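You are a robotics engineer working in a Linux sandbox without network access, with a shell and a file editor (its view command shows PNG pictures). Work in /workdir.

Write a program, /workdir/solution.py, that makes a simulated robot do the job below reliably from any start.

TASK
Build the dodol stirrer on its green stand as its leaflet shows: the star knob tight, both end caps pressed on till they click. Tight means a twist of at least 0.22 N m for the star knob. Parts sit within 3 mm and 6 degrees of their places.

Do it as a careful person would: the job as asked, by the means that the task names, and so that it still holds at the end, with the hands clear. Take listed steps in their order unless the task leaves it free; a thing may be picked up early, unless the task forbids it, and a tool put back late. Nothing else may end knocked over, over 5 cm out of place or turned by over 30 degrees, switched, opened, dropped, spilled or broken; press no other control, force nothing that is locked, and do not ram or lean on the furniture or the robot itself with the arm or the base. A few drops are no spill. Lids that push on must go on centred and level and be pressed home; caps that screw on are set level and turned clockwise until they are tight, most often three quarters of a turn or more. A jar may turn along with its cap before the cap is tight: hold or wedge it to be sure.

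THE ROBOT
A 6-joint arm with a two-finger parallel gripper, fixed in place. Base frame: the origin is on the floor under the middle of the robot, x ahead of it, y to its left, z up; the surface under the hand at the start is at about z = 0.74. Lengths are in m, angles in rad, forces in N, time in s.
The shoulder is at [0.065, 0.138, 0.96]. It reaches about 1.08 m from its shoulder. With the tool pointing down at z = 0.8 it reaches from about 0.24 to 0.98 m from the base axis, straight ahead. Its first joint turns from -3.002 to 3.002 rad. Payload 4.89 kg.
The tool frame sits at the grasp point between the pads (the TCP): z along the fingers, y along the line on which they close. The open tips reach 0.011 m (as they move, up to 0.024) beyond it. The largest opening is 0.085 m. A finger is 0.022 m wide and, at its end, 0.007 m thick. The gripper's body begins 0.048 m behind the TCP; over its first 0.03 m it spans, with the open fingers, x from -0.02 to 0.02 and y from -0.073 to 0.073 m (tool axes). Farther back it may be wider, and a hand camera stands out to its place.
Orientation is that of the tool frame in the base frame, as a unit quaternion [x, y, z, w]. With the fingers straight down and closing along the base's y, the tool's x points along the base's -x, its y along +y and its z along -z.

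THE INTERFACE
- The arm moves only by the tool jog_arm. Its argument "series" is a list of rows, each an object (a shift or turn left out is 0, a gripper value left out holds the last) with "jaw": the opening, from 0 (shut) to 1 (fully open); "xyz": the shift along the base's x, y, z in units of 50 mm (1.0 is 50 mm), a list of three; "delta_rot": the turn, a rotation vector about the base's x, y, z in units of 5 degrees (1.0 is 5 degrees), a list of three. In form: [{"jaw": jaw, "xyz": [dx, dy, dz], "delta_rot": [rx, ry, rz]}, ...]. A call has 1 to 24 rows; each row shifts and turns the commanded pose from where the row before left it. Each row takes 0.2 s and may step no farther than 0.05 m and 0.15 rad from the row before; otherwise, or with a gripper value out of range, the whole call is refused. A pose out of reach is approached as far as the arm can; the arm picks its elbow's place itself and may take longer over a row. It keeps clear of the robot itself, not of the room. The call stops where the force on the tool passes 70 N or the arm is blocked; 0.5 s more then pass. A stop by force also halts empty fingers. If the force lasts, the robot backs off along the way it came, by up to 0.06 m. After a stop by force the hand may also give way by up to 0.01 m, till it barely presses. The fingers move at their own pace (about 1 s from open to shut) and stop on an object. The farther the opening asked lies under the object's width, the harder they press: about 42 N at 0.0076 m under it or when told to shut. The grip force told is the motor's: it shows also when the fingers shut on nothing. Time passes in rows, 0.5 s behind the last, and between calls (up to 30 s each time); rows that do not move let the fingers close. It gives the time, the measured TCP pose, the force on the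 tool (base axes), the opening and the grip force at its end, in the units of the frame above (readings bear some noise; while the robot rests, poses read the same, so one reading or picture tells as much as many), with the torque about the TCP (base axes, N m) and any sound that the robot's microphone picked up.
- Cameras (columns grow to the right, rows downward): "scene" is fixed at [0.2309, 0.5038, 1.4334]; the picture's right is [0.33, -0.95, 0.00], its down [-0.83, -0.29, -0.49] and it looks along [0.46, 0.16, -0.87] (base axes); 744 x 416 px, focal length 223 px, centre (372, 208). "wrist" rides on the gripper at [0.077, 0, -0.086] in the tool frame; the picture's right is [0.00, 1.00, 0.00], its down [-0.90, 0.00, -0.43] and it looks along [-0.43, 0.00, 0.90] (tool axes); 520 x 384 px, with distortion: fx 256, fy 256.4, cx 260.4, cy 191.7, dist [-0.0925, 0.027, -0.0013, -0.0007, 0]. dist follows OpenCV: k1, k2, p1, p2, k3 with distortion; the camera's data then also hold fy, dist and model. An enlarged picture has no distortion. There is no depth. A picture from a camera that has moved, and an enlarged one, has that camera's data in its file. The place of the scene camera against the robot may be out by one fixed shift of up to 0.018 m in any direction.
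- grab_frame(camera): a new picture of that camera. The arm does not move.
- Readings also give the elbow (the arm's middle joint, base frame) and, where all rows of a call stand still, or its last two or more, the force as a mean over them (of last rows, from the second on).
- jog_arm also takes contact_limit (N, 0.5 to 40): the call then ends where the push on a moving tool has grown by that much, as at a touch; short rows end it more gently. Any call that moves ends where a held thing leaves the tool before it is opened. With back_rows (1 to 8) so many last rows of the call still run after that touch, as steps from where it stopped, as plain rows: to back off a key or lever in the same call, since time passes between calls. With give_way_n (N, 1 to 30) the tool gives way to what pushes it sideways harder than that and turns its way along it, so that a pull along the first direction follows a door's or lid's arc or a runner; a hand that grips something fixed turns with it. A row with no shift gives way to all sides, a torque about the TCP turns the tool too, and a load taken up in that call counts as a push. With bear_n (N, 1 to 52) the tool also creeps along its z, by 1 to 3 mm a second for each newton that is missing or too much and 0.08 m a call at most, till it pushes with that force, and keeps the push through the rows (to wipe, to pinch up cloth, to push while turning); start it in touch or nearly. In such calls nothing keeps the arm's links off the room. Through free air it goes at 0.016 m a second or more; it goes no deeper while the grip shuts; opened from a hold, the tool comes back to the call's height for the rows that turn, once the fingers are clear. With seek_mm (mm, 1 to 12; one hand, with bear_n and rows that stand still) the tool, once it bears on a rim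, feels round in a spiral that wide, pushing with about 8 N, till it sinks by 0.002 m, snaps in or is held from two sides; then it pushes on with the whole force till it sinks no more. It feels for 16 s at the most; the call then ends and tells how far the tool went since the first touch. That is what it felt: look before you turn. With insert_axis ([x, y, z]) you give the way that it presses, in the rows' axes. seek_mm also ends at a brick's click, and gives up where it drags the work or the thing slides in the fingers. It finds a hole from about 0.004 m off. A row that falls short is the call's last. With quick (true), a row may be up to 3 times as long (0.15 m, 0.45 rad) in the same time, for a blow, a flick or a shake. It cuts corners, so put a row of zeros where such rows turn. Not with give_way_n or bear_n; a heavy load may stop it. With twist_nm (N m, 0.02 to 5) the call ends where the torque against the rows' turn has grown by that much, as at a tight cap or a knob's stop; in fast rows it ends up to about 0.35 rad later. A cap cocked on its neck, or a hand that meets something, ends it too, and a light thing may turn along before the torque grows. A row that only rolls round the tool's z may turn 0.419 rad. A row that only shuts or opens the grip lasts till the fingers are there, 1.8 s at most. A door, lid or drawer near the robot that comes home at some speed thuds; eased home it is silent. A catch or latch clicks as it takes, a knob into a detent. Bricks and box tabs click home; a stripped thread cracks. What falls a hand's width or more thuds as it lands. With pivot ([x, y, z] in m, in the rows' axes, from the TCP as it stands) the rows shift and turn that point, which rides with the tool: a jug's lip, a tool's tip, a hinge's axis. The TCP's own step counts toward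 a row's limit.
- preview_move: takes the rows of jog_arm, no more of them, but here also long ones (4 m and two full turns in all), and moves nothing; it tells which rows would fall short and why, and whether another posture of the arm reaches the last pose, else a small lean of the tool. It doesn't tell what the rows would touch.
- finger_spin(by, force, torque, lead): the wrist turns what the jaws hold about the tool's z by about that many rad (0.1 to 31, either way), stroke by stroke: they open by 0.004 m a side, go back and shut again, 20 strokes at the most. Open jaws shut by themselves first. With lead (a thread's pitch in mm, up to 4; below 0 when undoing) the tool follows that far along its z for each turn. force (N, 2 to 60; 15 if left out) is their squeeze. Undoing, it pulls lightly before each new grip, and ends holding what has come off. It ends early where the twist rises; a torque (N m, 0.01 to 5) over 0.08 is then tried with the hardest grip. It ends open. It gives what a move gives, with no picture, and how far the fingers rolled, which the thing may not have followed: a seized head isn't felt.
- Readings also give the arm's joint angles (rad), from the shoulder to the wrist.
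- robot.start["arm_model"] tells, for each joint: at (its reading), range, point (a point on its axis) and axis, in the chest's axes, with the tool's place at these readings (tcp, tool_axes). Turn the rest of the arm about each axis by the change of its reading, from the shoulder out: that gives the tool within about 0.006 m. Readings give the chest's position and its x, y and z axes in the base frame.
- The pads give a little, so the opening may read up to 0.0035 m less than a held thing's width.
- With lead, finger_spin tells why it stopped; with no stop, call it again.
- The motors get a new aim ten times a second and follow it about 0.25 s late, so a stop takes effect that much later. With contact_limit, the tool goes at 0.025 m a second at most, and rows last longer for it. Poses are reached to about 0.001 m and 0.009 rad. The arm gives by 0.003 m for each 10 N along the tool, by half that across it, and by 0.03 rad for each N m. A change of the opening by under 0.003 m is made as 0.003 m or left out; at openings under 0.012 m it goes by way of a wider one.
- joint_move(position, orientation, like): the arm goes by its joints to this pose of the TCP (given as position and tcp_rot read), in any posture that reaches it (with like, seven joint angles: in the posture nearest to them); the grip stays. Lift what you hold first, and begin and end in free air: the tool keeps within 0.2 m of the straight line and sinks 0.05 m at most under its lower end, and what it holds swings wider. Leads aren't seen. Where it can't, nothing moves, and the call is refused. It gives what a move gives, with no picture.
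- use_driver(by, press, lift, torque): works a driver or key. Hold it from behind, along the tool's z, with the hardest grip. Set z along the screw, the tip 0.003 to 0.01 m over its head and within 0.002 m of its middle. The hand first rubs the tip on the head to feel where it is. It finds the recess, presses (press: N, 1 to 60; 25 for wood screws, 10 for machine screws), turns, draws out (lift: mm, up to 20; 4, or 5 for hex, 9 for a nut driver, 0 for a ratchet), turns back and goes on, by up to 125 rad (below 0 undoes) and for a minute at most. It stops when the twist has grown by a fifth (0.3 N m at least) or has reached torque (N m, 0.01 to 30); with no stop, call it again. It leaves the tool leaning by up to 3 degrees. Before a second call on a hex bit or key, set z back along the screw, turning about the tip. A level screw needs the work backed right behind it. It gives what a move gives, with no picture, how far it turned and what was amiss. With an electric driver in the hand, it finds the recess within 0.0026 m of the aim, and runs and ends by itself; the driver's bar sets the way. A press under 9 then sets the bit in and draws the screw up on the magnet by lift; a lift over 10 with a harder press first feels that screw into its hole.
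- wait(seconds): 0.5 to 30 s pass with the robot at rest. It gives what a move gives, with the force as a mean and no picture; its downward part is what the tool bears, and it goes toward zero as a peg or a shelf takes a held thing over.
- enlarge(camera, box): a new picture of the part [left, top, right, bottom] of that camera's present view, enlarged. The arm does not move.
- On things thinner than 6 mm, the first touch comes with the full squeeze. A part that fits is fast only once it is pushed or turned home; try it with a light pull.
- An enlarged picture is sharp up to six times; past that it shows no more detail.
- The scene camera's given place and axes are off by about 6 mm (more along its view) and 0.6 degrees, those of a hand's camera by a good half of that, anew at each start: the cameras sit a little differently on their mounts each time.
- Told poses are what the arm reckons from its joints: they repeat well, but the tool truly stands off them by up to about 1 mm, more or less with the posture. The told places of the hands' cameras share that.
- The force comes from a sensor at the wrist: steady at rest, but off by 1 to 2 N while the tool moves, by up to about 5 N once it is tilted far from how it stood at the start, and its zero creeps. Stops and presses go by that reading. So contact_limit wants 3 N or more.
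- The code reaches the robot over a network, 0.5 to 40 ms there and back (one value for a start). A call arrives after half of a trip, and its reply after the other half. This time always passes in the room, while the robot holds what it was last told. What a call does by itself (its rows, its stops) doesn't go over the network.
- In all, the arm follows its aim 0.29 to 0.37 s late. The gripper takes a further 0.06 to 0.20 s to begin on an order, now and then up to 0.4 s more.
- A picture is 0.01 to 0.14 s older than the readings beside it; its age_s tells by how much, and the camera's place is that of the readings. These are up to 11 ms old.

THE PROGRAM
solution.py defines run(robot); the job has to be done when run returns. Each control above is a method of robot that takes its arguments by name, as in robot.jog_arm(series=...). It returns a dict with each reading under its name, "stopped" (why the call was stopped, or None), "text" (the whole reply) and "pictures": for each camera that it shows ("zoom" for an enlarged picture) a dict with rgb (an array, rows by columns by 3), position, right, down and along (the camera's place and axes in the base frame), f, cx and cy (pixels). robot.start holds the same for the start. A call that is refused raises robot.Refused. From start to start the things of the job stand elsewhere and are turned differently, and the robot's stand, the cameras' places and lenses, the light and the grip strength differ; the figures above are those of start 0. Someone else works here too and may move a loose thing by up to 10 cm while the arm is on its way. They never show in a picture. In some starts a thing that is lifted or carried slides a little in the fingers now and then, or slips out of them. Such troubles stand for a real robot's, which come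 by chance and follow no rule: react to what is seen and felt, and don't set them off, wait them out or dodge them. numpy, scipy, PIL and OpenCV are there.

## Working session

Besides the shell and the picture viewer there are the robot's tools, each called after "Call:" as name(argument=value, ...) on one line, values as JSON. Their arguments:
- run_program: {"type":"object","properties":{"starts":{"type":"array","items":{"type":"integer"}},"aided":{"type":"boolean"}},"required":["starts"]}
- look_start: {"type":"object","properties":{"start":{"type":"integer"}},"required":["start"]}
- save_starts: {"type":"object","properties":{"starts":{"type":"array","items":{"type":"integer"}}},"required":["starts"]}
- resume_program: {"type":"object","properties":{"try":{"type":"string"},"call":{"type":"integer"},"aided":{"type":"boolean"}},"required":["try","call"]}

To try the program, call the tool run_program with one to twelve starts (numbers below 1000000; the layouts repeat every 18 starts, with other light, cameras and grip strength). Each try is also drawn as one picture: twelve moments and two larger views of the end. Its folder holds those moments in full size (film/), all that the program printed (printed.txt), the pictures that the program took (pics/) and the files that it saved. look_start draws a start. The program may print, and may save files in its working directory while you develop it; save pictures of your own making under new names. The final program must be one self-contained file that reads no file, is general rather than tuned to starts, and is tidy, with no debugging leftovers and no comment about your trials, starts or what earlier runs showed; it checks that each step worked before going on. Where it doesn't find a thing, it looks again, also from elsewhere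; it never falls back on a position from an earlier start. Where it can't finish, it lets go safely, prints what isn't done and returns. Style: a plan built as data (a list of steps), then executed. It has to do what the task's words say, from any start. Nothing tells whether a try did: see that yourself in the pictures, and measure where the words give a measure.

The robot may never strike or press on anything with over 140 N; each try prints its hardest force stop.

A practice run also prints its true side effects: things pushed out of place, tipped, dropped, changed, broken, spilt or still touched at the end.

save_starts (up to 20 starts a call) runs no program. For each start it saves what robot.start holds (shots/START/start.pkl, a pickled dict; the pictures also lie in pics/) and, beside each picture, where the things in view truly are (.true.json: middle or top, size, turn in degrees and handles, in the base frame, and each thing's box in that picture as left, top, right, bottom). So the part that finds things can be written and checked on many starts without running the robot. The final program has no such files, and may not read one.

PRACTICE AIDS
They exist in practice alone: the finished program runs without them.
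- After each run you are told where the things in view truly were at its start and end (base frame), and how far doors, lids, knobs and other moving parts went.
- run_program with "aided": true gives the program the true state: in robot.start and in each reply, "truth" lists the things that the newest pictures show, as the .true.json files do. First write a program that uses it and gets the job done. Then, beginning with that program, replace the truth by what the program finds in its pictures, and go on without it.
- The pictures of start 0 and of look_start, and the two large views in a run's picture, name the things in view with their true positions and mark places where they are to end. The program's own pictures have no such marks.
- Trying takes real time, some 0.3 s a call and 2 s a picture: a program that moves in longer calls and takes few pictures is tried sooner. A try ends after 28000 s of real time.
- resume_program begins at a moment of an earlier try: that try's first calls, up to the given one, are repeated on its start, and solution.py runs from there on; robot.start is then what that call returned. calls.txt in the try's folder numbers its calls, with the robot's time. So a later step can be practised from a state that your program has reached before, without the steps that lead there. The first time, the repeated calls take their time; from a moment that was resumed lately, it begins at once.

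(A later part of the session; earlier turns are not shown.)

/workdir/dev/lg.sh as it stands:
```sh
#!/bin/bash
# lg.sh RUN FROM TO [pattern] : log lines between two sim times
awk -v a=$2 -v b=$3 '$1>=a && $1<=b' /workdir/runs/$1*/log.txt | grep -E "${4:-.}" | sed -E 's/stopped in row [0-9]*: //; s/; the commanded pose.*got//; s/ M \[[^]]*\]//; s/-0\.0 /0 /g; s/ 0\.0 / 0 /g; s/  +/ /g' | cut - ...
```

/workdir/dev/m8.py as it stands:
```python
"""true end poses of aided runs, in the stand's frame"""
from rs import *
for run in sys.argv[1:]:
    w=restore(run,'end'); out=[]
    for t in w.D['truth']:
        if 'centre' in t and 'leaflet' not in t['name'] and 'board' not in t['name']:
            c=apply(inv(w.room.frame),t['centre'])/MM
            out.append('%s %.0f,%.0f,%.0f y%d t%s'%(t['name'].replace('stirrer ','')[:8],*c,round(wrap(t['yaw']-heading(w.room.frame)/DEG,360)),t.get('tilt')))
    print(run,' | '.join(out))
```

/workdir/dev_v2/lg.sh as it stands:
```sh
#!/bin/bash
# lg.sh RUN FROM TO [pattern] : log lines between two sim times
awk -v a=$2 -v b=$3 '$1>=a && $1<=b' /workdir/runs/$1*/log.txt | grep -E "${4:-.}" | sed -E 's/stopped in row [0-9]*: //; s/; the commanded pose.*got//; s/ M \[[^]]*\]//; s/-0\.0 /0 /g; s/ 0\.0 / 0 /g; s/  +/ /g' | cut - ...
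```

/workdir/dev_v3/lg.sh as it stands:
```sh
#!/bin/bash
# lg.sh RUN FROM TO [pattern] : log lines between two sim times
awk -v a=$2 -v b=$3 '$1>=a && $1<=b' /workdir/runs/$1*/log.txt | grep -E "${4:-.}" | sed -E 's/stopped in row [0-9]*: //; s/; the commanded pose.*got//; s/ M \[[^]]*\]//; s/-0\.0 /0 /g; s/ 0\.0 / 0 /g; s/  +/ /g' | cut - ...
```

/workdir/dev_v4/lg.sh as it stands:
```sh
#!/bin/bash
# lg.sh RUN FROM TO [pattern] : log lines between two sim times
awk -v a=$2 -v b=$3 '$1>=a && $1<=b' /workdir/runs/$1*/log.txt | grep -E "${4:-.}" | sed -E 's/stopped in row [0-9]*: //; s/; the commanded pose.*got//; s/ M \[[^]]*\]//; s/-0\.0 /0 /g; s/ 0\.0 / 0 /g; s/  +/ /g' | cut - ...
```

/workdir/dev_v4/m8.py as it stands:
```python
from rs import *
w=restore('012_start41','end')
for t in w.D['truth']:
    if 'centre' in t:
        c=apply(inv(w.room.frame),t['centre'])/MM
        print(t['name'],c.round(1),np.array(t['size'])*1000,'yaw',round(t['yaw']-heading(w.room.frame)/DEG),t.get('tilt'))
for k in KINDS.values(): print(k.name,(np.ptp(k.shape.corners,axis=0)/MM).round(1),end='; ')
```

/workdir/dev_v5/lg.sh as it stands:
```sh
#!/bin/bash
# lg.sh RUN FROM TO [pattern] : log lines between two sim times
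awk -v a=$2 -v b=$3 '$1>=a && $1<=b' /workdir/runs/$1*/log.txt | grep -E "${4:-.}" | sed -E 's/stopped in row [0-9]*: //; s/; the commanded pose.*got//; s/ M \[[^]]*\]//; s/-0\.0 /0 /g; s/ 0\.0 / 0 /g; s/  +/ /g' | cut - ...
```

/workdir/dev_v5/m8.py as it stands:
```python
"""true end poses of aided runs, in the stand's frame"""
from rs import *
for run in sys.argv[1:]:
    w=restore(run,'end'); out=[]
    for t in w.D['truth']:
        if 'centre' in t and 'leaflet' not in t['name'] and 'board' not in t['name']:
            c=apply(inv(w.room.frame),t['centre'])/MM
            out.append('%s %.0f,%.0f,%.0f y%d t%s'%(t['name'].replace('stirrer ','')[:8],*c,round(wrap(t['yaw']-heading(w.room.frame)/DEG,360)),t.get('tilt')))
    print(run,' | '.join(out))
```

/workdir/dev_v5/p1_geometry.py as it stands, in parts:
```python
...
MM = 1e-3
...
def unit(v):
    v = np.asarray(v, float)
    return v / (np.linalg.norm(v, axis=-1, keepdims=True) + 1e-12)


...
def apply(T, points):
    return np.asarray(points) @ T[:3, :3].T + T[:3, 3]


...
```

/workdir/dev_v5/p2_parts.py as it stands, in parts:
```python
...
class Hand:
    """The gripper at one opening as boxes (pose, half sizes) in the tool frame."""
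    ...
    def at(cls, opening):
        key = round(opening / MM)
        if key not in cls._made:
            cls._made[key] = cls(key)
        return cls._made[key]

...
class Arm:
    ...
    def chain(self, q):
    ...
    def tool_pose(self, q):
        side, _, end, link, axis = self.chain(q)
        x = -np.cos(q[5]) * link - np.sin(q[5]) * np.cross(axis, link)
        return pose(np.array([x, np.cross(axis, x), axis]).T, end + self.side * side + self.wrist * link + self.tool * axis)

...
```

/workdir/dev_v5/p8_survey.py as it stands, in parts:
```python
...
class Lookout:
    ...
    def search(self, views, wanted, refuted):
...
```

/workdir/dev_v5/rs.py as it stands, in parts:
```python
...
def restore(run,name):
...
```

Call:
run_program(starts=[45,46,59,61,47,49], aided=true)

```text
start 45: the program ran to its end; ended at 977 s after 605 calls; force stops 0; side effects: none; picture: runs/016_start45/film.png
truly, at the start (base frame, m): stirrer pan middle [0.171, 0.796, 0.776], turned -94.0 degrees; paddle shaft middle [0.864, 0.301, 0.786], turned -159.0 degrees; stirrer paddle middle [0.457, 0.615, 0.756], turned -43.0 degrees; stirrer paddle middle [0.477, 0.391, 0.75], turned 25.0 degrees; stirrer paddle middle [0.688, 0.298, 0.754], turned 114.0 degrees; gear arm middle [0.348, 0.527, 0.786], turned -49.0 degrees; brass bush middle [0.796, 0.245, 0.751], turned -47.0 degrees; large gear middle [0.573, 0.359, 0.759], turned -47.0 degrees; small gear middle [0.42, 0.327, 0.769], turned 120.0 degrees; crank middle [0.639, 0.467, 0.772], turned -4.0 degrees; star knob middle [0.319, 0.463, 0.753], turned -49.0 degrees; yellow end cap middle [0.507, 0.171, 0.748], turned 88.0 degrees; blue end cap middle [0.792, 0.559, 0.756], turned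 24.0 degrees
truly, at the end (base frame, m): stirrer pan middle [0.456, 0.648, 0.786], turned -45.0 degrees; paddle shaft middle [0.467, 0.637, 0.828], turned -46.0 degrees; stirrer paddle middle [0.41, 0.637, 0.789], turned -166.0 degrees; stirrer paddle middle [0.47, 0.694, 0.789], turned -105.0 degrees; gear arm middle [0.513, 0.593, 0.891], turned -46.0 degrees; large gear middle [0.457, 0.648, 0.881], turned 46.0 degrees; small gear middle [0.5, 0.605, 0.899], turned 60.0 degrees; crank middle [0.487, 0.582, 0.938], turned -120.0 degrees; star knob middle [0.556, 0.547, 0.872], turned -86.0 degrees; yellow end cap middle [0.457, 0.648, 0.901], turned 133.0 degrees; blue end cap middle [0.5, 0.606, 0.936], turned 25.0 degrees; stirrer leaflet middle [0.532, 0.877, 0.873], turned -40.0 degrees; stirrer parts board middle [0.705, 0.393, 0.769], turned -47.0 degrees
sim 977 s, real 1323 s, cpu 74 s, 389 MB, troubles 1

start 46: the program ran to its end; ended at 1059 s after 674 calls; force stops 0; side effects: none; picture: runs/016_start46/film.png
truly, at the start (base frame, m): stirrer pan middle [0.171, 0.768, 0.776], turned -122.0 degrees; paddle shaft middle [0.79, 0.162, 0.814], turned 138.0 degrees; stirrer paddle middle [0.647, 0.209, 0.754], turned 86.0 degrees; stirrer paddle middle [0.575, 0.589, 0.756], turned 27.0 degrees; stirrer paddle middle [0.516, 0.434, 0.758], turned 145.0 degrees; gear arm middle [0.308, 0.36, 0.786], turned 26.0 degrees; brass bush middle [0.443, 0.354, 0.751], turned -148.0 degrees; large gear middle [0.54, 0.286, 0.759], turned 44.0 degrees; small gear middle [0.391, 0.283, 0.769], turned -178.0 degrees; crank middle [0.417, 0.174, 0.764], turned 50.0 degrees; star knob middle [0.563, 0.395, 0.753], turned -74.0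 degrees; yellow end cap middle [0.438, 0.6, 0.758], turned -119.0 degrees; blue end cap middle [0.689, 0.277, 0.756], turned 88.0 degrees
truly, at the end (base frame, m): stirrer pan middle [0.456, 0.576, 0.786], turned -45.0 degrees; paddle shaft middle [0.467, 0.565, 0.828], turned -46.0 degrees; stirrer paddle middle [0.469, 0.622, 0.789], turned -106.0 degrees; stirrer paddle middle [0.411, 0.564, 0.789], turned -166.0 degrees; gear arm middle [0.512, 0.52, 0.891], turned -45.0 degrees; large gear middle [0.456, 0.576, 0.881], turned -45.0 degrees; small gear middle [0.499, 0.533, 0.899], turned -120.0 degrees; crank middle [0.486, 0.51, 0.938], turned -120.0 degrees; star knob middle [0.556, 0.476, 0.872], turned 92.0 degrees; yellow end cap middle [0.456, 0.576, 0.9], turned -133.0 degrees; blue end cap middle [0.499, 0.533, 0.936], turned 126.0 degrees; stirrer leaflet middle [0.611, 0.752, 0.873], turned -45.0 degrees; stirrer parts board middle [0.708, 0.315, 0.769], turned -39.0 degrees
sim 1058 s, real 1376 s, cpu 87 s, 419 MB, troubles 2

start 59: the program ran to its end; ended at 833 s after 482 calls; force stops 0; side effects: none; picture: runs/016_start59/film.png
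truly, at the start (base frame, m): stirrer pan middle [0.537, 0.392, 0.776], turned 9.0 degrees; paddle shaft middle [0.748, -0.36, 0.821], turned 98.0 degrees; stirrer paddle middle [0.472, -0.038, 0.746], turned -88.0 degrees; stirrer paddle middle [0.765, -0.033, 0.756], turned 156.0 degrees; gear arm middle [0.416, 0.064, 0.786], turned -93.0 degrees; brass bush middle [0.421, -0.132, 0.751], turned 148.0 degrees; large gear middle [0.476, -0.345, 0.758], turned -98.0 degrees; small gear middle [0.87, -0.18, 0.769], turned 134.0 degrees; crank middle [0.554, -0.202, 0.772], turned 135.0 degrees; star knob middle [0.657, 0.032, 0.763], turned 10.0 degrees; yellow end cap middle [0.454, -0.23, 0.748], turned -133.0 degrees
truly, at the end (base frame, m): stirrer pan middle [0.68, 0.085, 0.786], turned -88.0 degrees; paddle shaft middle [0.68, 0.07, 0.828], turned -89.0 degrees; stirrer paddle middle [0.722, 0.109, 0.789], turned -149.0 degrees; stirrer paddle middle [0.638, 0.108, 0.789], turned 151.0 degrees; stirrer paddle middle [0.681, 0.036, 0.789], turned 91.0 degrees; gear arm middle [0.68, 0.007, 0.891], turned -90.0 degrees; large gear middle [0.68, 0.085, 0.881], turned -179.0 degrees; small gear middle [0.68, 0.024, 0.899], turned -165.0 degrees; crank middle [0.655, 0.017, 0.938], turned -165.0 degrees; star knob middle [0.68, -0.057, 0.872], turned -6.0 degrees; yellow end cap middle [0.68, 0.084, 0.9], turned -142.0 degrees; blue end cap middle [0.68, 0.025, 0.936], turned 101.0 degrees; stirrer leaflet middle [0.914, 0.1, 0.873], turned -90.0 degrees; stirrer parts board middle [0.66, -0.26, 0.769], turned -90.0 degrees
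sim 833 s, real 1112 s, cpu 65 s, 303 MB, troubles 0

start 61: the program ran to its end; ended at 951 s after 557 calls; force stops 0; side effects: none; picture: runs/016_start61/film.png
truly, at the start (base frame, m): stirrer pan middle [0.272, 0.766, 0.776], turned -38.0 degrees; paddle shaft middle [0.845, 0.446, 0.821], turned -39.0 degrees; stirrer paddle middle [0.665, 0.444, 0.754], turned 114.0 degrees; stirrer paddle middle [0.571, 0.703, 0.764], turned -44.0 degrees; stirrer paddle middle [0.845, 0.589, 0.75], turned 83.0 degrees; gear arm middle [0.315, 0.441, 0.786], turned -117.0 degrees; brass bush middle [0.491, 0.344, 0.751], turned 25.0 degrees; large gear middle [0.606, 0.376, 0.759], turned 31.0 degrees; small gear middle [0.655, 0.205, 0.773], turned -174.0 degrees; crank middle [0.777, 0.332, 0.772], turned 162.0 degrees; star knob middle [0.913, 0.308, 0.753], turned -135.0 degrees; yellow end cap middle [0.446, 0.503, 0.749], turned 128.0 degrees; blue end cap middle [0.579, 0.188, 0.748], turned 124.0 degrees
truly, at the end (base frame, m): stirrer pan middle [0.492, 0.612, 0.786], turned -45.0 degrees; paddle shaft middle [0.502, 0.601, 0.828], turned -45.0 degrees; stirrer paddle middle [0.504, 0.658, 0.789], turned -105.0 degrees; stirrer paddle middle [0.446, 0.599, 0.789], turned 15.0 degrees; gear arm middle [0.547, 0.556, 0.891], turned -45.0 degrees; large gear middle [0.492, 0.612, 0.881], turned -45.0 degrees; small gear middle [0.534, 0.569, 0.899], turned -120.0 degrees; crank middle [0.521, 0.546, 0.938], turned -120.0 degrees; star knob middle [0.592, 0.511, 0.872], turned -89.0 degrees; yellow end cap middle [0.492, 0.612, 0.9], turned 165.0 degrees; blue end cap middle [0.534, 0.569, 0.936], turned 166.0 degrees; stirrer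 leaflet middle [0.63, 0.807, 0.873], turned -44.0 degrees; stirrer parts board middle [0.749, 0.391, 0.769], turned -45.0 degrees
sim 950 s, real 1155 s, cpu 76 s, 315 MB, troubles 0

start 47: the program ran to its end; ended at 1032 s after 715 calls; force stops 0; side effects: none; picture: runs/016_start47/film.png
truly, at the start (base frame, m): stirrer pan middle [0.2, 0.89, 0.776], turned 128.0 degrees; paddle shaft middle [0.854, 0.466, 0.821], turned 47.0 degrees; stirrer paddle middle [0.483, 0.696, 0.756], turned 78.0 degrees; stirrer paddle middle [0.719, 0.301, 0.752], turned 109.0 degrees; stirrer paddle middle [0.829, 0.626, 0.746], turned 80.0 degrees; gear arm middle [0.334, 0.467, 0.786], turned 125.0 degrees; brass bush middle [0.675, 0.39, 0.759], turned 99.0 degrees; large gear middle [0.588, 0.5, 0.759], turned 43.0 degrees; small gear middle [0.81, 0.346, 0.769], turned -108.0 degrees; crank middle [0.689, 0.224, 0.764], turned 137.0 degrees; star knob middle [0.479, 0.316, 0.753], turned 50.0 degrees; yellow end cap middle [0.419, 0.516, 0.748], turned 122.0 degrees; blue end cap middle [0.494, 0.581, 0.758], turned 109.0 degrees; stirrer parts board middle [0.686, 0.46, 0.769], turned -45.0 degrees
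truly, at the end (base frame, m): stirrer pan middle [0.456, 0.717, 0.786], turned 135.0 degrees; paddle shaft middle [0.467, 0.706, 0.828], turned -47.0 degrees; stirrer paddle middle [0.489, 0.682, 0.789], turned -46.0 degrees; stirrer paddle middle [0.471, 0.763, 0.789], turned -107.0 degrees; stirrer paddle middle [0.411, 0.706, 0.789], turned 13.0 degrees; gear arm middle [0.512, 0.661, 0.891], turned -45.0 degrees; large gear middle [0.457, 0.717, 0.881], turned 135.0 degrees; small gear middle [0.499, 0.674, 0.899], turned 61.0 degrees; crank middle [0.486, 0.651, 0.938], turned -119.0 degrees; star knob middle [0.556, 0.617, 0.872], turned 44.0 degrees; yellow end cap middle [0.457, 0.717, 0.9], turned 142.0 degrees; blue end cap middle [0.499, 0.674, 0.936], turned 69.0 degrees; stirrer leaflet middle [0.598, 0.899, 0.873], turned -45.0 degrees; stirrer parts board middle [0.686, 0.46, 0.769], turned -45.0 degrees
sim 1032 s, real 1365 s, cpu 94 s, 496 MB, troubles 3

start 49: the program ran to its end; ended at 915 s after 539 calls; force stops 0; side effects: none; picture: runs/016_start49/film.png
truly, at the start (base frame, m): stirrer pan middle [0.146, 0.802, 0.776], turned -59.0 degrees; paddle shaft middle [0.825, 0.442, 0.821], turned -125.0 degrees; stirrer paddle middle [0.407, 0.511, 0.746], turned -144.0 degrees; stirrer paddle middle [0.459, 0.557, 0.756], turned -33.0 degrees; stirrer paddle middle [0.444, 0.731, 0.762], turned 33.0 degrees; gear arm middle [0.323, 0.454, 0.786], turned -45.0 degrees; brass bush middle [0.712, 0.238, 0.751], turned -107.0 degrees; large gear middle [0.532, 0.422, 0.759], turned 102.0 degrees; small gear middle [0.552, 0.281, 0.777], turned -94.0 degrees; crank middle [0.688, 0.317, 0.772], turned 73.0 degrees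; star knob middle [0.53, 0.643, 0.763], turned 30.0 degrees; yellow end cap middle [0.485, 0.67, 0.758], turned 109.0 degrees; blue end cap middle [0.442, 0.245, 0.748], turned 75.0 degrees
truly, at the end (base frame, m): stirrer pan middle [0.421, 0.682, 0.786], turned -45.0 degrees; paddle shaft middle [0.432, 0.672, 0.828], turned -46.0 degrees; stirrer paddle middle [0.375, 0.671, 0.789], turned -165.0 degrees; stirrer paddle middle [0.435, 0.728, 0.789], turned -105.0 degrees; gear arm middle [0.477, 0.627, 0.891], turned -45.0 degrees; large gear middle [0.422, 0.683, 0.881], turned 134.0 degrees; small gear middle [0.465, 0.639, 0.899], turned -31.0 degrees; crank middle [0.451, 0.616, 0.938], turned -121.0 degrees; star knob middle [0.521, 0.582, 0.872], turned -15.0 degrees; yellow end cap middle [0.421, 0.683, 0.9], turned -161.0 degrees; blue end cap middle [0.464, 0.639, 0.936], turned 120.0 degrees; stirrer leaflet middle [0.532, 0.873, 0.873], turned -45.0 degrees; stirrer parts board middle [0.651, 0.424, 0.769], turned -45.0 degrees
sim 915 s, real 1167 s, cpu 70 s, 314 MB, troubles 0
```

```bash
cd /workdir/dev; cp -r /workdir/dev /workdir/dev_v5; for r in 45 46 59 61 47 49; do echo "== $r leant $(grep -c leant ../runs/016_start$r/replies.txt) $(grep -o 'hardest press[^|]*' ../runs/016_start$r/replies.txt | tail -1)"; grep -E "TROUBLE|SOUND" ../runs/016_start$r/log.txt | cut -c1-130; done; python m8.py 016_start45 016_start46 016_start59 016_start61 016_start47 016_start49 | sed 's/ t0//g'; for r in 45 46 59 61 47 49; do ./lg.sh 016_start$r 0 2000 "spin |pull|press " | cut -c1-200 | tail -9 | grep -E "spin|pull"; done
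```

```text
== 45 leant 0 
 747 TROUBLE brass bush a part slipped in the fingers
 927 SOUND snap
 971 SOUND snap
== 46 leant 0 
 243 TROUBLE paddle shaft a part slipped in the fingers
 410 TROUBLE paddle a part slipped in the fingers
1011 SOUND snap
1052 SOUND snap
== 59 leant 0 
 784 SOUND snap
 827 SOUND snap
== 61 leant 0 
 903 SOUND snap
 944 SOUND snap
== 47 leant 0 
 129 TROUBLE pan a part slipped in the fingers
 170 TROUBLE pan the pan is not to be found
 392 TROUBLE paddle the grip was bad at the paddle
 950 SOUND snap
1026 SOUND snap
== 49 leant 0 
 865 SOUND snap
 909 SOUND snap
016_start45 pan -1,-0,46 y0 | paddle s 15,-0,88 y-1 | paddle 48,-1,49 y179 | paddle -25,-41,49 y-121 | paddle -23,42,49 y-60 | gear arm 79,1,151 y-1 | brass bu -1,1,117 y42 | large ge 0,0,141 y91 | small ge 61,0,159 y105 | crank 68,-25,198 y-75 t2 | star kno 141,-1,132 y-41 | yellow e 0,0,161 y178 | blue end 60,1,196 y70
016_start46 pan 1,-0,46 y0 | paddle s 17,-0,88 y-1 | paddle -22,41,49 y-61 | paddle 50,0,49 y179 | paddle -22,-41,49 y-121 | gear arm 81,-0,151 y0 | brass bu 1,-0,117 y-121 | large ge 1,-0,141 y0 | small ge 62,-0,159 y-75 t1 | crank 69,-26,198 y-75 t2 | star kno 143,-0,132 y137 | yellow e 1,-0,160 y-88 | blue end 62,-0,196 y171
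016_start59 pan 1,1,46 y2 | paddle s 16,1,88 y1 | paddle -22,-41,49 y-119 | paddle 50,2,49 y-179 | gear arm 79,1,151 y0 | brass bu 1,1,117 y-117 | large ge 1,1,141 y-89 t1 | small ge 62,1,159 y-75 t1 | crank 69,-24,198 y-75 t2 | star kno 143,1,132 y84 | yellow e 2,1,160 y-52 | blue end 61,1,196 y-169
016_start61 pan 1,1,46 y0 | paddle s 16,0,88 y0 | paddle -23,42,49 y-60 | paddle 48,0,49 y0 | paddle -23,-41,49 y60 | gear arm 79,0,151 y0 | brass bu 1,1,117 y62 | large ge 1,1,141 y0 | small ge 61,0,159 y-75 t1 | crank 68,-25,198 y-75 t2 | star kno 143,0,132 y-44 | yellow e 1,1,160 y-150 | blue end 61,0,196 y-149
016_start47 pan 1,-0,46 y180 | paddle s 16,-0,88 y-2 | paddle 49,-2,49 y-1 | paddle -21,43,49 y-62 | paddle -24,-40,49 y58 | gear arm 80,-0,151 y0 | brass bu 1,0,117 y-159 | large ge 1,0,141 y180 | small ge 61,-0,159 y106 | crank 68,-26,198 y-74 t2 | star kno 142,-1,132 y89 | yellow e 1,0,160 y-173 | blue end 61,-0,196 y114
016_start49 pan -0,-0,46 y0 | paddle s 15,1,88 y-1 | paddle -25,-40,49 y-120 | paddle -23,42,49 y-60 | paddle 48,-0,49 y179 | gear arm 78,1,151 y0 | brass bu -1,1,117 y-13 | large ge -0,1,141 y179 | small ge 61,1,159 y14 | crank 68,-26,198 y-76 t1 | star kno 141,-0,132 y30 | yellow e -1,1,160 y-116 | blue end 61,-0,196 y165
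 566 pull 5.5 0.36
 643 spin -0.75 None F [0.2 -0.5 0.0] w 53.6
 710 spin -2.0 None F [0.7 0.6 0.1] w 52.8
 733 spin -1.2 the twist at the wrist rose to the torque asked for F [0.2 -0.2 0.1] w 50.7
 684 pull 5.6 0.45
 762 spin -2.2 None F [0.0 0.3 0.0] w 52.8
 829 spin -5.1 None F [0.1 0.5 0.1] w 52.5
 854 spin -4.9 the twist at the wrist rose to the torque asked for F [0.0 0.5 -0.3] w 50.4
 455 pull 5.2 -0.012
 535 spin -2.0 None F [0.4 0.9 -0.2] w 53.6
 604 spin -3.2 None F [0.4 0.4 -0.3] w 49.6
 627 spin -2.8 the twist at the wrist rose to the torque asked for F [0.4 0.2 -0.3] w 50.8
 569 pull 3.9 -1.0
 649 spin -1.9 None F [0.6 -0.4 0.0] w 53.1
 718 spin -4.2 None F [0.9 -0.5 -0.5] w 49.6
 743 spin -3.8 the twist at the wrist rose to the torque asked for F [1.6 -0.5 -0.7] w 50.4
 615 pull 4.9 -1.5
 693 spin -2.0 None F [0.2 0.3 0.4] w 57.3
 761 spin -5.4 None F [0.2 0.2 0.2] w 57.3
 783 spin -5.8 the twist at the wrist rose to the torque asked for F [0.1 0.4 0.1] w 57.5
 533 pull 7.0 -0.35
 614 spin -3.5 None F [-0.9 -0.1 0.2] w 57.1
 683 spin -3.6 None F [-0.9 -0.4 0.4] w 56.7
 706 spin -4.0 the twist at the wrist rose to the torque asked for F [-0.6 0 0.2] w 56.7
```

```bash
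cd /workdir/dev; ./lg.sh 016_start47 20 215 "pan|stock|TROUBLE|pick|shut" ; ./lg.sh 016_start47 375 430 "pick|shut|down|now|TROUBLE"; grep -h -A8 "pick paddle .* w 16.0 slant 90" ../runs/01[3-6]_*/log.txt | grep -E "shut|pick paddle .* w 16.0 slant 90" | cut -c1-60 | paste - - | head -30; ./lg.sh 016_start47 985 1032 | cut -c1-150
```

```text
 24 found pan 0.56 <-301.5 -59.9 0 h173.4 t0.0> level
 89 confirm pan 0.79 0.8 #17
 89 stock 18 missing [] mount [0.22 -0.16 0.18] [-2.5 0.41 -4.0] walls 574.5 347.5
 89 pick paddle 6.5 w 42.0 slant 90.0 to <-163.5 -261.5 2.4 h-45.1 t83.6> False
 102 shut 42.0 26.9 F [0.0 -0.3 0.3] w 42.0
 117 pick pan 0.48 w 10.0 slant 7.5 to <0.0 0 10.0 h0.0 t0.0> True
 122 observe pan 0.75 0.71 1.5 #25
 127 shut 9.9 26.8 F [-0.1 0.3 0.5] w 9.9
 129 TROUBLE pan a part slipped in the fingers
 148 confirm pan -0.041 0.062 #26
 170 stock 27 missing [pan] mount [0.22 -0.16 0.18] [-2.5 0.41 -4.0] walls 574.5 347.5
 170 TROUBLE pan the pan is not to be found
 190 found pan 0.52 <-300.1 -58.1 0 h172.7 t0.0> level
 195 confirm pan 0.79 0.8 #28
 195 stock 29 missing [] mount [0.22 -0.16 0.18] [-2.5 0.41 -4.0] walls 574.5 347.5
 195 pick pan 0.49 w 10.0 slant 7.5 to <0.0 0 10.0 h0.0 t0.0> True
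 198 observe pan 0.75 0.72 1.4 #30
 203 shut 9.9 26.5 F [-0.6 0.2 0.7] w 9.9
 205 hold pan 0.59 (-1.2 0.2 -0.1 | 0 0 -0.0) or 0.71 (-0.8 0 -0.5 | -0.2 -0.3 0.2) 9.9 ERR -0 0 0 y0 t0 #31
 208 hold pan 0.76 (-0.1 0 0 | 0 0.1 0.0) or 0.74 (-0.1 0 -0.2 | -0.1 0.2 -0.1) 9.9 ERR -0 -0 0 y1 t0 #32
 210 hold pan 0.7 (0 0 0 | 0 0.1 0.0) or 0.71 (0 0 0 | -0.1 -0.1 0.1) 9.9 ERR -0 -0 1 y0 t-1 #33
 381 now <-118.7 -216.6 20.5 h44.6 t84.9> level ERR -0 -0 0 y-0 t-0
 381 pick paddle 4.4 w 16.0 slant 15.0 to <-22.6 41.9 17.0 h118.8 t0.0> True
 385 now <-118.6 -216.9 20.5 h44.8 t84.9> level ERR -0 -1 0 y-0 t-0
 386 now <-118.6 -216.9 20.5 h44.8 t84.9> level ERR 0 -1 0 y-0 t-0
 388 down False [0.52 1.3 67.3]
 389 shut 0 21.9 F [0.7 -2.4 -0.3] w 0.0
 392 TROUBLE paddle the grip was bad at the paddle
 412 now <-118.3 -217.7 20.5 h-135.7 t84.9> level ERR 0 -1 0 y-1 t-0
 412 pick paddle 5.4 w 16.0 slant 45.0 to <260.1 74.9 10.0 h-0.2 t0.0> False
 418 now <-117.9 -217.3 20.5 h-136.2 t84.9> level ERR 0 -1 0 y-1 t-0
 419 now <-118.3 -216.6 20.5 h-135.6 t84.9> level ERR 0 -0 0 y-1 t-0
 423 down False [-0.77 -0.65 -0.69]
 424 shut 16.0 27.2 F [0.4 -2.4 0.4] w 16.0
 184 pick paddle 7.5 w 16.0 slant 90.0 to <-205.5 -312.5 2.4	 195 shut 16.0 30.1 F [0.0 -0.1 0.6] M [0.03 0.02 0.02] w 16
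 341 pick paddle 10.5 w 16.0 slant 90.0 to <-193.2 -131.0 2.	 351 shut 15.9 20.7 F [-0.2 0.7 -0.2] M [-0.07 0.03 0.01] w 
 218 pick paddle 7.6 w 16.0 slant 90.0 to <-382.5 -318.5 2.4	 226 shut 16.0 23.9 F [0.3 -0.1 0.6] M [0.03 0.01 0.0] w 16.
 396 pick paddle 11.5 w 16.0 slant 90.0 to <-262.8 -128.0 2.	 401 pick paddle 11.5 w 16.0 slant 90.0 to <-262.8 -128.0 2.
 408 shut 16.1 31.1 F [0.8 -0.3 0.2] M [0.02 0.1 -0.03] w 16	 486 pick paddle 11.5 w 16.0 slant 90.0 to <-208.5 -105.5 2.
 495 shut 16.1 31.0 F [0.6 -0.1 0.5] M [-0.04 0.15 0.02] w 1	 370 pick paddle 10.4 w 16.0 slant 90.0 to <-247.5 -273.5 2.
 380 shut 16.1 38.4 F [-0.3 0.1 0.0] M [-0.01 -0.04 0.0] w 1	 145 pick paddle 7.5 w 16.0 slant 90.0 to <-205.5 -312.5 2.4
 155 shut 16.0 29.5 F [-0.2 0.0 0.3] M [0.01 -0.01 0.0] w 16	 914 pick paddle 11.4 w 16.0 slant 90.0 to <-253.5 -273.5 2.
 922 shut 16.1 27.1 F [0.0 0.5 1.2] M [-0.02 0.03 0.04] w 16	 172 pick paddle 7.6 w 16.0 slant 90.0 to <-382.5 -318.5 2.4
 181 shut 16.0 23.8 F [0.1 0.1 0.5] M [-0.02 0.03 0.0] w 16.	 189 pick paddle 7.5 w 16.0 slant 90.0 to <-202.5 -312.5 2.4
 199 shut 16.0 29.8 F [-0.3 0.1 0.3] M [-0.01 -0.03 0.01] w 	 352 pick paddle 10.8 w 16.0 slant 90.0 to <-133.5 -249.5 2.
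 360 shut 16.0 39.6 F [0.4 0.0 0.9] M [0.01 0.02 0.0] w 16.0	 241 pick paddle 11.6 w 16.0 slant 90.0 to <-292.5 -228.5 2.
 253 shut 15.9 33.0 F [0.7 -0.5 0.4] M [0.08 0.11 -0.02] w 1	 309 pick paddle 12.0 w 16.0 slant 90.0 to <58.2 -188.0 2.4 
 325 shut 0.0 26.4 F [-0.1 0.1 2.9] M [-0.02 0.06 -0.03] w 0	 441 pick paddle 11.5 w 16.0 slant 90.0 to <-337.5 -273.5 20
 452 shut 15.9 32.8 F [0.7 1.0 -0.5] M [0.0 0.1 0.07] w 15.9	 363 pick paddle 10.9 w 16.0 slant 90.0 to <-193.2 -131.0 2.
 373 shut 15.9 20.8 F [0.0 0.1 0.0] M [0.02 0.0 0.01] w 15.9	 178 pick paddle 7.5 w 16.0 slant 90.0 to <-91.5 -216.5 2.4 
 192 shut 16.0 23.6 F [0.2 0.2 0.5] M [-0.06 0.04 0.02] w 16	 434 pick paddle 10.9 w 16.0 slant 90.0 to <-193.2 -131.0 2.
 444 shut 16.1 30.5 F [0.2 0.0 1.1] M [-0.02 0.02 0.01] w 16	 345 pick paddle 11.4 w 16.0 slant 90.0 to <-118.4 -216.5 20
 361 shut 16.0 26.8 F [2.5 -1.2 -0.3] M [0.13 0.28 -0.23] w 	 475 pick paddle 11.5 w 16.0 slant 90.0 to <-109.1 -239.0 20
 489 shut 16.0 27.1 F [-1.1 0.0 0.8] M [-0.06 -0.14 -0.07] w	 373 pick paddle 10.6 w 16.0 slant 90.0 to <-202.5 -135.5 2.
 383 shut 16.0 31.8 F [0.1 -0.4 0.4] M [0.06 0.01 0.01] w 16	 395 pick paddle 11.3 w 16.0 slant 90.0 to <-193.1 -152.0 20
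 410 shut 16.0 33.7 F [-2.2 -3.5 -0.8] M [0.43 -0.23 -0.19] 	
 989 work 8 None [-0.22 -0.82 3.7] F [-1.5 -2.2 8.8] w 18.1
 998 work 8 None [-0.35 -0.97 3.6] F [-1.2 -1.3 7.5] w 17.6
1007 work 18 None [-0.49 -1.1 0.81] F [0.5 -0.1 16.7] w 17.6
1017 verify blue end cap 0.93 (0.1 -0.4 0.3 | -0.1 0 0.1) ERR -0 -0 -0 y-0 t0 #185
1017 parent blue end cap 0.92 (0.1 -0.3 0 | 0 0 0.0) ERR -0 -0 -1 y0 t0 #186
1024 press 18 [0.17 -0.17 -1.2] [] F [-1.2 -1.8 17.5] w 0.0
1026 SOUND snap
1026 press 27 [-0.028 -0.37 -2.1] [snap] F [-3.3 -3.4 26.8] w 0.0
1032 END
```

```bash
cd /workdir/dev; grep -B1 -E "time_s: 38[5-9]\." ../runs/016_start47/replies.txt | sed 's/| chest position.*chest axes: [^|]*//' | cut -c1-620; cat p5b_find.py
```

```text
jog_arm {'series': 20}
   time_s: 385.8 | position: [0.1426, 0.6489, 0.8525] | tcp_rot: [0.822, -0.005, 0.57, -0.002] | wrist_force: [0.9, -2.1, -0.5] | torque: [0.11, -0.02, 0.23] | grip_width: 0.0239 | grip_force: 0.0 | joint angles: [1.587, 0.817, 0.0, 1.662, 2.435, 2.784, -1.515] | elbow: [0.048, 0.3099, 1.2511] | joints allow a turn about the tool's z of: [2.269, 0.0] 
jog_arm {'series': 2}
   time_s: 386.9 | position: [0.1424, 0.6489, 0.8403] | tcp_rot: [0.822, -0.005, 0.57, -0.002] | wrist_force: [0.5, -2.7, -0.3] | torque: [0.12, -0.02, 0.33] | grip_width: 0.0239 | grip_force: 0.1 | joint angles: [1.587, 0.841, 0.0, 1.658, 2.452, 2.784, -1.511] | elbow: [0.0481, 0.3161, 1.243] | out of reach, approached as far as the arm can: row 2 (row 2: the arm would meet the robot's body; short by 0.015 m and 0.0 rad) | joints allow a turn about the tool's z of: [2.269, 0.0] 
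jog_arm {'series': 1}
   time_s: 387.8 | position: [0.1424, 0.6489, 0.8404] | tcp_rot: [0.822, -0.005, 0.57, -0.002] | wrist_force: [0.7, -2.6, -0.3] | torque: [0.12, -0.01, 0.32] | grip_width: 0.0239 | grip_force: 0.0 | joint angles: [1.587, 0.84, 0.0, 1.658, 2.452, 2.784, -1.511] | elbow: [0.048, 0.3159, 1.244] | out of reach, approached as far as the arm can: row 1 (row 1: the arm would meet the robot's body; short by 0.017 m and 0.017 rad) | joints allow a turn about the tool's z of: [2.269, 0.0] 
jog_arm {'series': 14, 'contact_limit': 8}
   time_s: 388.6 | position: [0.1425, 0.6489, 0.8404] | tcp_rot: [0.822, -0.005, 0.57, -0.002] | wrist_force: [0.6, -2.7, -0.3] | torque: [0.12, 0.0, 0.32] | grip_width: 0.0239 | grip_force: 0.0 | joint angles: [1.587, 0.84, 0.0, 1.658, 2.452, 2.784, -1.511] | elbow: [0.048, 0.3159, 1.244] | out of reach, approached as far as the arm can: row 1 (row 1: the arm would meet the robot's body; short by 0.004 m and 0.0 rad) | joints allow a turn about the tool's z of: [2.269, 0.0] 
jog_arm {'series': 1}
   time_s: 389.8 | position: [0.1424, 0.6489, 0.8403] | tcp_rot: [0.821, -0.003, 0.571, 0.001] | wrist_force: [0.7, -2.4, -0.3] | mean force: [0.73, -2.64, -0.29] | torque: [0.13, 0.01, 0.31] | grip_width: 0.0 | grip_force: 21.9 | joint angles: [1.587, 0.841, 0.0, 1.656, 2.442, 2.787, -1.51] | elbow: [0.0479, 0.3169, 1.2429] | joints allow a turn about the tool's z of: [4.538, -1.571] 
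from p5_room import *  # DEV


# ---------------------------------------------------------------- finding things

def unexplained(view, room, colour):
    """Where a view shows a colour (for mirroring steel: sharp edges) that no known thing accounts for."""
    to_camera = inv(view.camera)
    if colour == 'mirror':
        steps = [cv2.Sobel(view.tone, cv2.CV_32F, *d) / 8 for d in ((1, 0), (0, 1))]
        found = np.clip(np.hypot(*(np.abs(step).max(2) for step in steps)) / 0.03 - 0.7, 0, 1)
    else:
        found = likeness(view.tone, colour, view.source.table)
    mask = view.shadow(view.hidden)
    blind = mask.copy()
    for thing in room.things:
        if thing.kind is LEAFLET or thing.kind.colour == colour or colour == 'mirror':
            shadow = view.shadow(apply(to_camera, thing.faces))
            if thing.kind is LEAFLET:
                blind |= shadow
            elif thing.kind is BOARD and colour == 'mirror':
                shadow[:] = 0
                edges = view.project(apply(thing.T, BOARD.shape.edges[:, :2]))
                cv2.polylines(shadow, list(edges.round().astype(np.int32)), False, 1, 3)
            mask |= shadow
    grown = cv2.dilate(mask, np.ones((int(8 * MM * view.f / 0.5) | 1,) * 2, np.uint8))
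    return found * (1 - grown), 1 - blind.astype(np.float32)


def likely_spots(kind, views, room, count, region):
    """The places on the table where a kind's colour shows most; `region` is a grid of points 3 mm apart."""
    paint = kind.spots.mean(0)
    size = np.linalg.norm((kind.spots - paint)[:, :2], axis=1).mean() / (3 * MM)
    points = region + min(paint[2] + 4 * MM, 0.035) * EZ
    total, seen = np.zeros((2, *region.shape[:2]), np.float32)
    for view in views:
        values, inside = view.sample(np.dstack(unexplained(view, room, kind.colour)), points)
        total += values[..., 0] * inside
        seen += values[..., 1] * inside
    share = total / (seen + 0.5)
    share = cv2.GaussianBlur(share, (0, 0), 0.7 * size) - 0.6 * cv2.GaussianBlur(share, (0, 0), 2 * size)
    spots = []
    while len(spots) < count and share.max() > 0.015:
        row, column = np.unravel_index(share.argmax(), share.shape)
        spots.append(points[row, column])
        cv2.circle(share, (int(column), int(row)), int(1.7 * size + 2), 0, -1)
    return spots


def paint_share(kind, T, views, others=None):
    """How much of a thing's visible paint has its colour in the views."""
    shares = [[1.0]]
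    for view in views if COLOURS[kind.colour] else ():
        spots = painted_spots(kind, T, view, others)
        if len(spots):
            shares.append(likeness(view.sample(view.tone, apply(T, spots)[None])[0], kind.colour, view.source.table)[0])
    return np.concatenate(shares).mean()


def credibility(kind, T, support, views, others):
    """A score for a fitted pose that is over 0.5 for a sure one."""
    sunk = TABLE_Z - apply(T, kind.shape.corners)[:, 2].min()
    shown, bare = (np.array([len(outline(kind.shape, T, view, faces, 100)[0]) for view in views]) for faces in (others, None))
    return (support - 0.3 * (1 - paint_share(kind, T, views, others)) + 0.03 * (tilt(T) < 5 * DEG) - 30 * max(sunk - 2 * MM, 0)
            - 0.4 * max(1 - shown.sum() / 40, 0) - 0.8 * max(0.65 - shown.sum() / (bare.sum() + 1), 0))


def sighting(kind, spot, views, room, which, slack=None):
    """The pose that best explains what the views show near a spot, with its score."""
    radius = kind.shape.radius
    if slack is None:
        slack = np.linalg.norm((kind.spots.mean(0) - kind.shape.middle)[:2]) + 0.45 * radius + 4 * MM
    others = room.faces_near(spot, radius + slack)
    views = [view for view in views if view.takes_in(spot, radius)]

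    def clearness(view):
        ring = apply(inv(view.camera), spot + 0.6 * radius * sphere(24)[:12])
        open_to = view.inside(view.pixels(ring)) & ~covered(ring, np.concatenate([view.hidden, apply(inv(view.camera), others)]))
        return open_to.mean() ** 2 * view.scale(spot) * unit(view.camera[:3, 3] - spot)[2]

    views = sorted(views, key=clearness, reverse=True)[:4]
    size = template_size(kind) if which != 'any' else min(template_size(kind), 24)
    starts = []
    for view in views[:2]:
        for T in match_templates(kind, view, spot, *attitudes(kind, which), slack, size, 6 if which == 'any' else 4):
            if all(apart(kind, T, other) > 0.1 * radius for other in starts):
                starts.append(T)
    doubt = UPRIGHT if which == 'upright' else FREE
    coarse = max(2.2 * radius / size / MM, 2.0)
    rough = [refine(kind, T, views[:3], [coarse, 0.6 * coarse], doubt, None, 120) for T in starts]
    best = -1, None
    for T, _ in sorted(rough, key=lambda fit: -fit[1])[:3]:
        T, support = refine(kind, T, views, [0.5 * coarse, 1.0, 0.8], doubt, others)
        best = max(best, (credibility(kind, T, support, views, others), T), key=lambda entry: entry[0])
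    return best


def find(kind, views, room, region, count=1, refuted=()):
    """Looks for things of a kind that the room doesn't hold yet; gives (score, pose) for each, the best first.

    Places where a closer look has shown no such thing are passed over.
    """
    def new(middle, poses):
        return all(np.linalg.norm(apply(T, kind.shape.middle) - middle) > 0.5 * kind.shape.radius for T in poses)

    def look(spot, which):
        score, T = sighting(kind, spot, views, room, which)
        return score if T is not None and new(apply(T, kind.shape.middle), refuted) else -1, T, spot

    first = 'upright' if kind in (STAND, BOARD, PAN) else 'resting'
    seen = [look(spot, first) for spot in likely_spots(kind, views, room, count + 4 + len(refuted), region)]
    seen.sort(key=lambda entry: -entry[0])
    for k, (score, T, spot) in enumerate(seen):
        if first == 'resting' and (k < count and (score < 0.6 or tilt(T) > 5 * DEG) or seen[:count][-1][0] < 0.45):
            seen[k] = max(seen[k], look(spot, 'any'), key=lambda entry: entry[0])
    found = []
    for score, T, _ in sorted(seen, key=lambda entry: -entry[0]):
        if score > 0.27 and new(apply(T, kind.shape.middle), [other for _, other in found]):
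            found.append((score, T))
    return found[:count]


def table_grid(frame, x_span, y_span):
    x, y = np.meshgrid(np.arange(*x_span, 3 * MM), np.arange(*y_span, 3 * MM))
    return apply(frame, np.stack([x, y, 0 * x], -1))


def table_tone(views, frame):
    """The colour that the bare table has in the views."""
    points = table_grid(frame, (-0.3, 0.45), (-0.42, -0.2))[::3, ::3]
    return np.median(np.concatenate([tone[inside] for tone, inside in (view.sample(view.tone, points) for view in views)]), axis=0)


def table_edge(views, frame, span, strip):
    """How far along a frame's x the brown table gives way to the yellow wall."""
    points = table_grid(frame, span, strip)
    total = count = 0
    for view in views:
        tone, inside = view.sample(view.tone, points)
        yellow = np.clip((tone - view.source.table) @ np.float32([-1, 2, -1]), -0.05, 0.15)
        both = inside[:, 3:] & inside[:, :-3]
        total, count = total + ((yellow[:, 3:] - yellow[:, :-3]) * both).sum(0), count + both.sum(0)
    return span[0] + 3 * MM * (1.5 + np.argmax(total / (count + 50)))


def find_leaflet(views, frame):
    """The pose behind the stand at which the card's rim is whiter than what lies just outside it."""
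    low, high = LEAFLET.shape.corners[:, 0].max(), rot([-29.5 * DEG, 0, 0]) @ EZ
    rim = lambda out: np.r_[np.linspace(-low * EX, low * EX, 16) - out * high,
                            np.concatenate([np.linspace(0.02 * high, 0.28 * high, 10) + side * (low + out) * EX for side in (-1, 1)])]
    places = table_grid(frame, (-0.25, 0.2), (0.1, 0.22)).reshape(-1, 1, 3)
    best = -np.inf, None
    for turn in heading(frame) + np.arange(-8, 9) * DEG:
        score = 0
        for view in views:
            blue = view.tone[..., 2]
            (inner, seen), (outer, too) = (view.sample(blue, places + apply(spin(turn), rim(out))) for out in (-4 * MM, 4 * MM))
            score = score + (np.clip(inner - outer, -0.3, 0.5) * seen * too).sum(1)
        best = max(best, (score.max(), spin(turn, places[score.argmax(), 0])), key=lambda entry: entry[0])
    return best[1]
```

```bash
cd /workdir/dev; cat > t33.py <<'EOF'
from rs import *
import re,ast
w=restore('016_start47','end'); arm=w.driver.arm
def segd(P,a,b):
    t=np.clip((P-a)@(b-a)/((b-a)@(b-a)),0,1); return np.linalg.norm(P-a-t[:,None]*(b-a),axis=1)
rows=[]
for d in sorted(glob.glob('/workdir/runs/01[2-6]_*')):
    for l in open(d+'/replies.txt'):
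        if 'joint angles' not in l: continue
        q=np.delete(ast.literal_eval(re.search(r'joint angles: (\[.*?\])',l)[1]),2); wd=float(re.search(r'grip_width: ([-\d.]+)',l)[1])
        side,elbow,end,link,axis=arm.chain(q); T=arm.tool_pose(q)
        H=Hand.at(max(wd,0)); P=apply(T,H.back_points)
        dd=segd(P,elbow+0.007*side,end+0.007*side+0.012*unit(end-elbow)); k=dd.argmin()
        m=re.search(r'out of reach[^|]*',l)
        rows.append((round(dd[k]/MM),(H.back_points[k]/MM).round().tolist(),q.round(2).tolist(),d[-11:],re.search(r'time_s: ([\d.]+)',l)[1],m[0][45:150] if m else ''))
rows.sort(key=lambda r:r[0]); last=None
for r in rows[:60]:
    if (r[3],r[0])!=last: print(r)
    last=(r[3],r[0])
print('--'); 
for r in rows:
    if r[-1]: print(r)
EOF
python t33.py | cut -c1-230 | awk 'NR<=12 || f; /^--/{f=1}' | head -40
```

```text
(30, [99.0, 14.0, -105.0], [1.38, 0.63, 1.85, 2.05, 2.6, -0.87], '013_start30', '888.2', '')
(42, [87.0, 14.0, -111.0], [1.42, 0.65, 1.84, 2.03, 2.69, -1.06], '013_start30', '889.3', '')
(43, [87.0, 14.0, -111.0], [1.42, 0.82, 1.83, 2.17, 2.68, -1.06], '013_start30', '897.4', '')
(43, [99.0, -14.0, -105.0], [1.26, 0.55, 1.75, 1.99, 2.43, -0.52], '015_start18', '731.1', '')
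(44, [87.0, 14.0, -111.0], [1.42, 0.65, 1.85, 2.05, 2.69, -1.08], '013_start30', '892.9', '')
(48, [75.0, 14.0, -117.0], [1.5, 0.76, 1.83, 2.17, 2.72, -1.11], '015_start18', '733.6', '')
(49, [99.0, 14.0, -105.0], [1.63, 0.8, 1.53, 1.94, 2.42, -1.07], '012_start43', '160.4', '')
(49, [75.0, 14.0, -117.0], [1.5, 0.79, 1.83, 2.22, 2.71, -1.13], '015_start18', '734.9', '')
(49, [99.0, 14.0, -105.0], [1.63, 0.81, 1.53, 1.95, 2.42, -1.08], '016_start61', '184.4', '')
(50, [99.0, 14.0, -105.0], [1.63, 0.82, 1.54, 1.99, 2.42, -1.09], '012_start43', '161.7', '')
(56, [17.0, 39.0, -127.0], [1.59, 0.73, 1.66, 2.33, 2.79, -1.51], '016_start47', '392.9', '')
(57, [75.0, 14.0, -117.0], [0.88, 0.96, 1.34, 2.14, 2.58, -1.26], '015_start26', '367.6', '')
(57, [17.0, 39.0, -113.0], [1.59, 0.84, 1.66, 2.45, 2.78, -1.51], '016_start47', '386.9', "n: row 2 (row 2: the arm would meet the robot's body; short by 0.015 m and 0.0 rad) ")
(57, [17.0, 39.0, -113.0], [1.59, 0.84, 1.66, 2.45, 2.78, -1.51], '016_start47', '387.8', "n: row 1 (row 1: the arm would meet the robot's body; short by 0.017 m and 0.017 rad) ")
(57, [17.0, 39.0, -113.0], [1.59, 0.84, 1.66, 2.45, 2.78, -1.51], '016_start47', '388.6', "n: row 1 (row 1: the arm would meet the robot's body; short by 0.004 m and 0.0 rad) ")
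(114, [-16.0, 40.0, -220.0], [0.55, 1.14, 0.03, 1.38, 1.62, -2.91], '013_start18', '702.4', 'n: row 4 (row 4: joint 3 at its end (1 is at the shoulder); short by 0.007 m and 0.0 rad) ')
(114, [-16.0, 40.0, -220.0], [0.56, 1.15, 0.02, 1.38, 1.62, -2.91], '013_start18', '842.9', 'n: row 4 (row 4: joint 3 at its end (1 is at the shoulder); short by 0.007 m and 0.0 rad) ')
```

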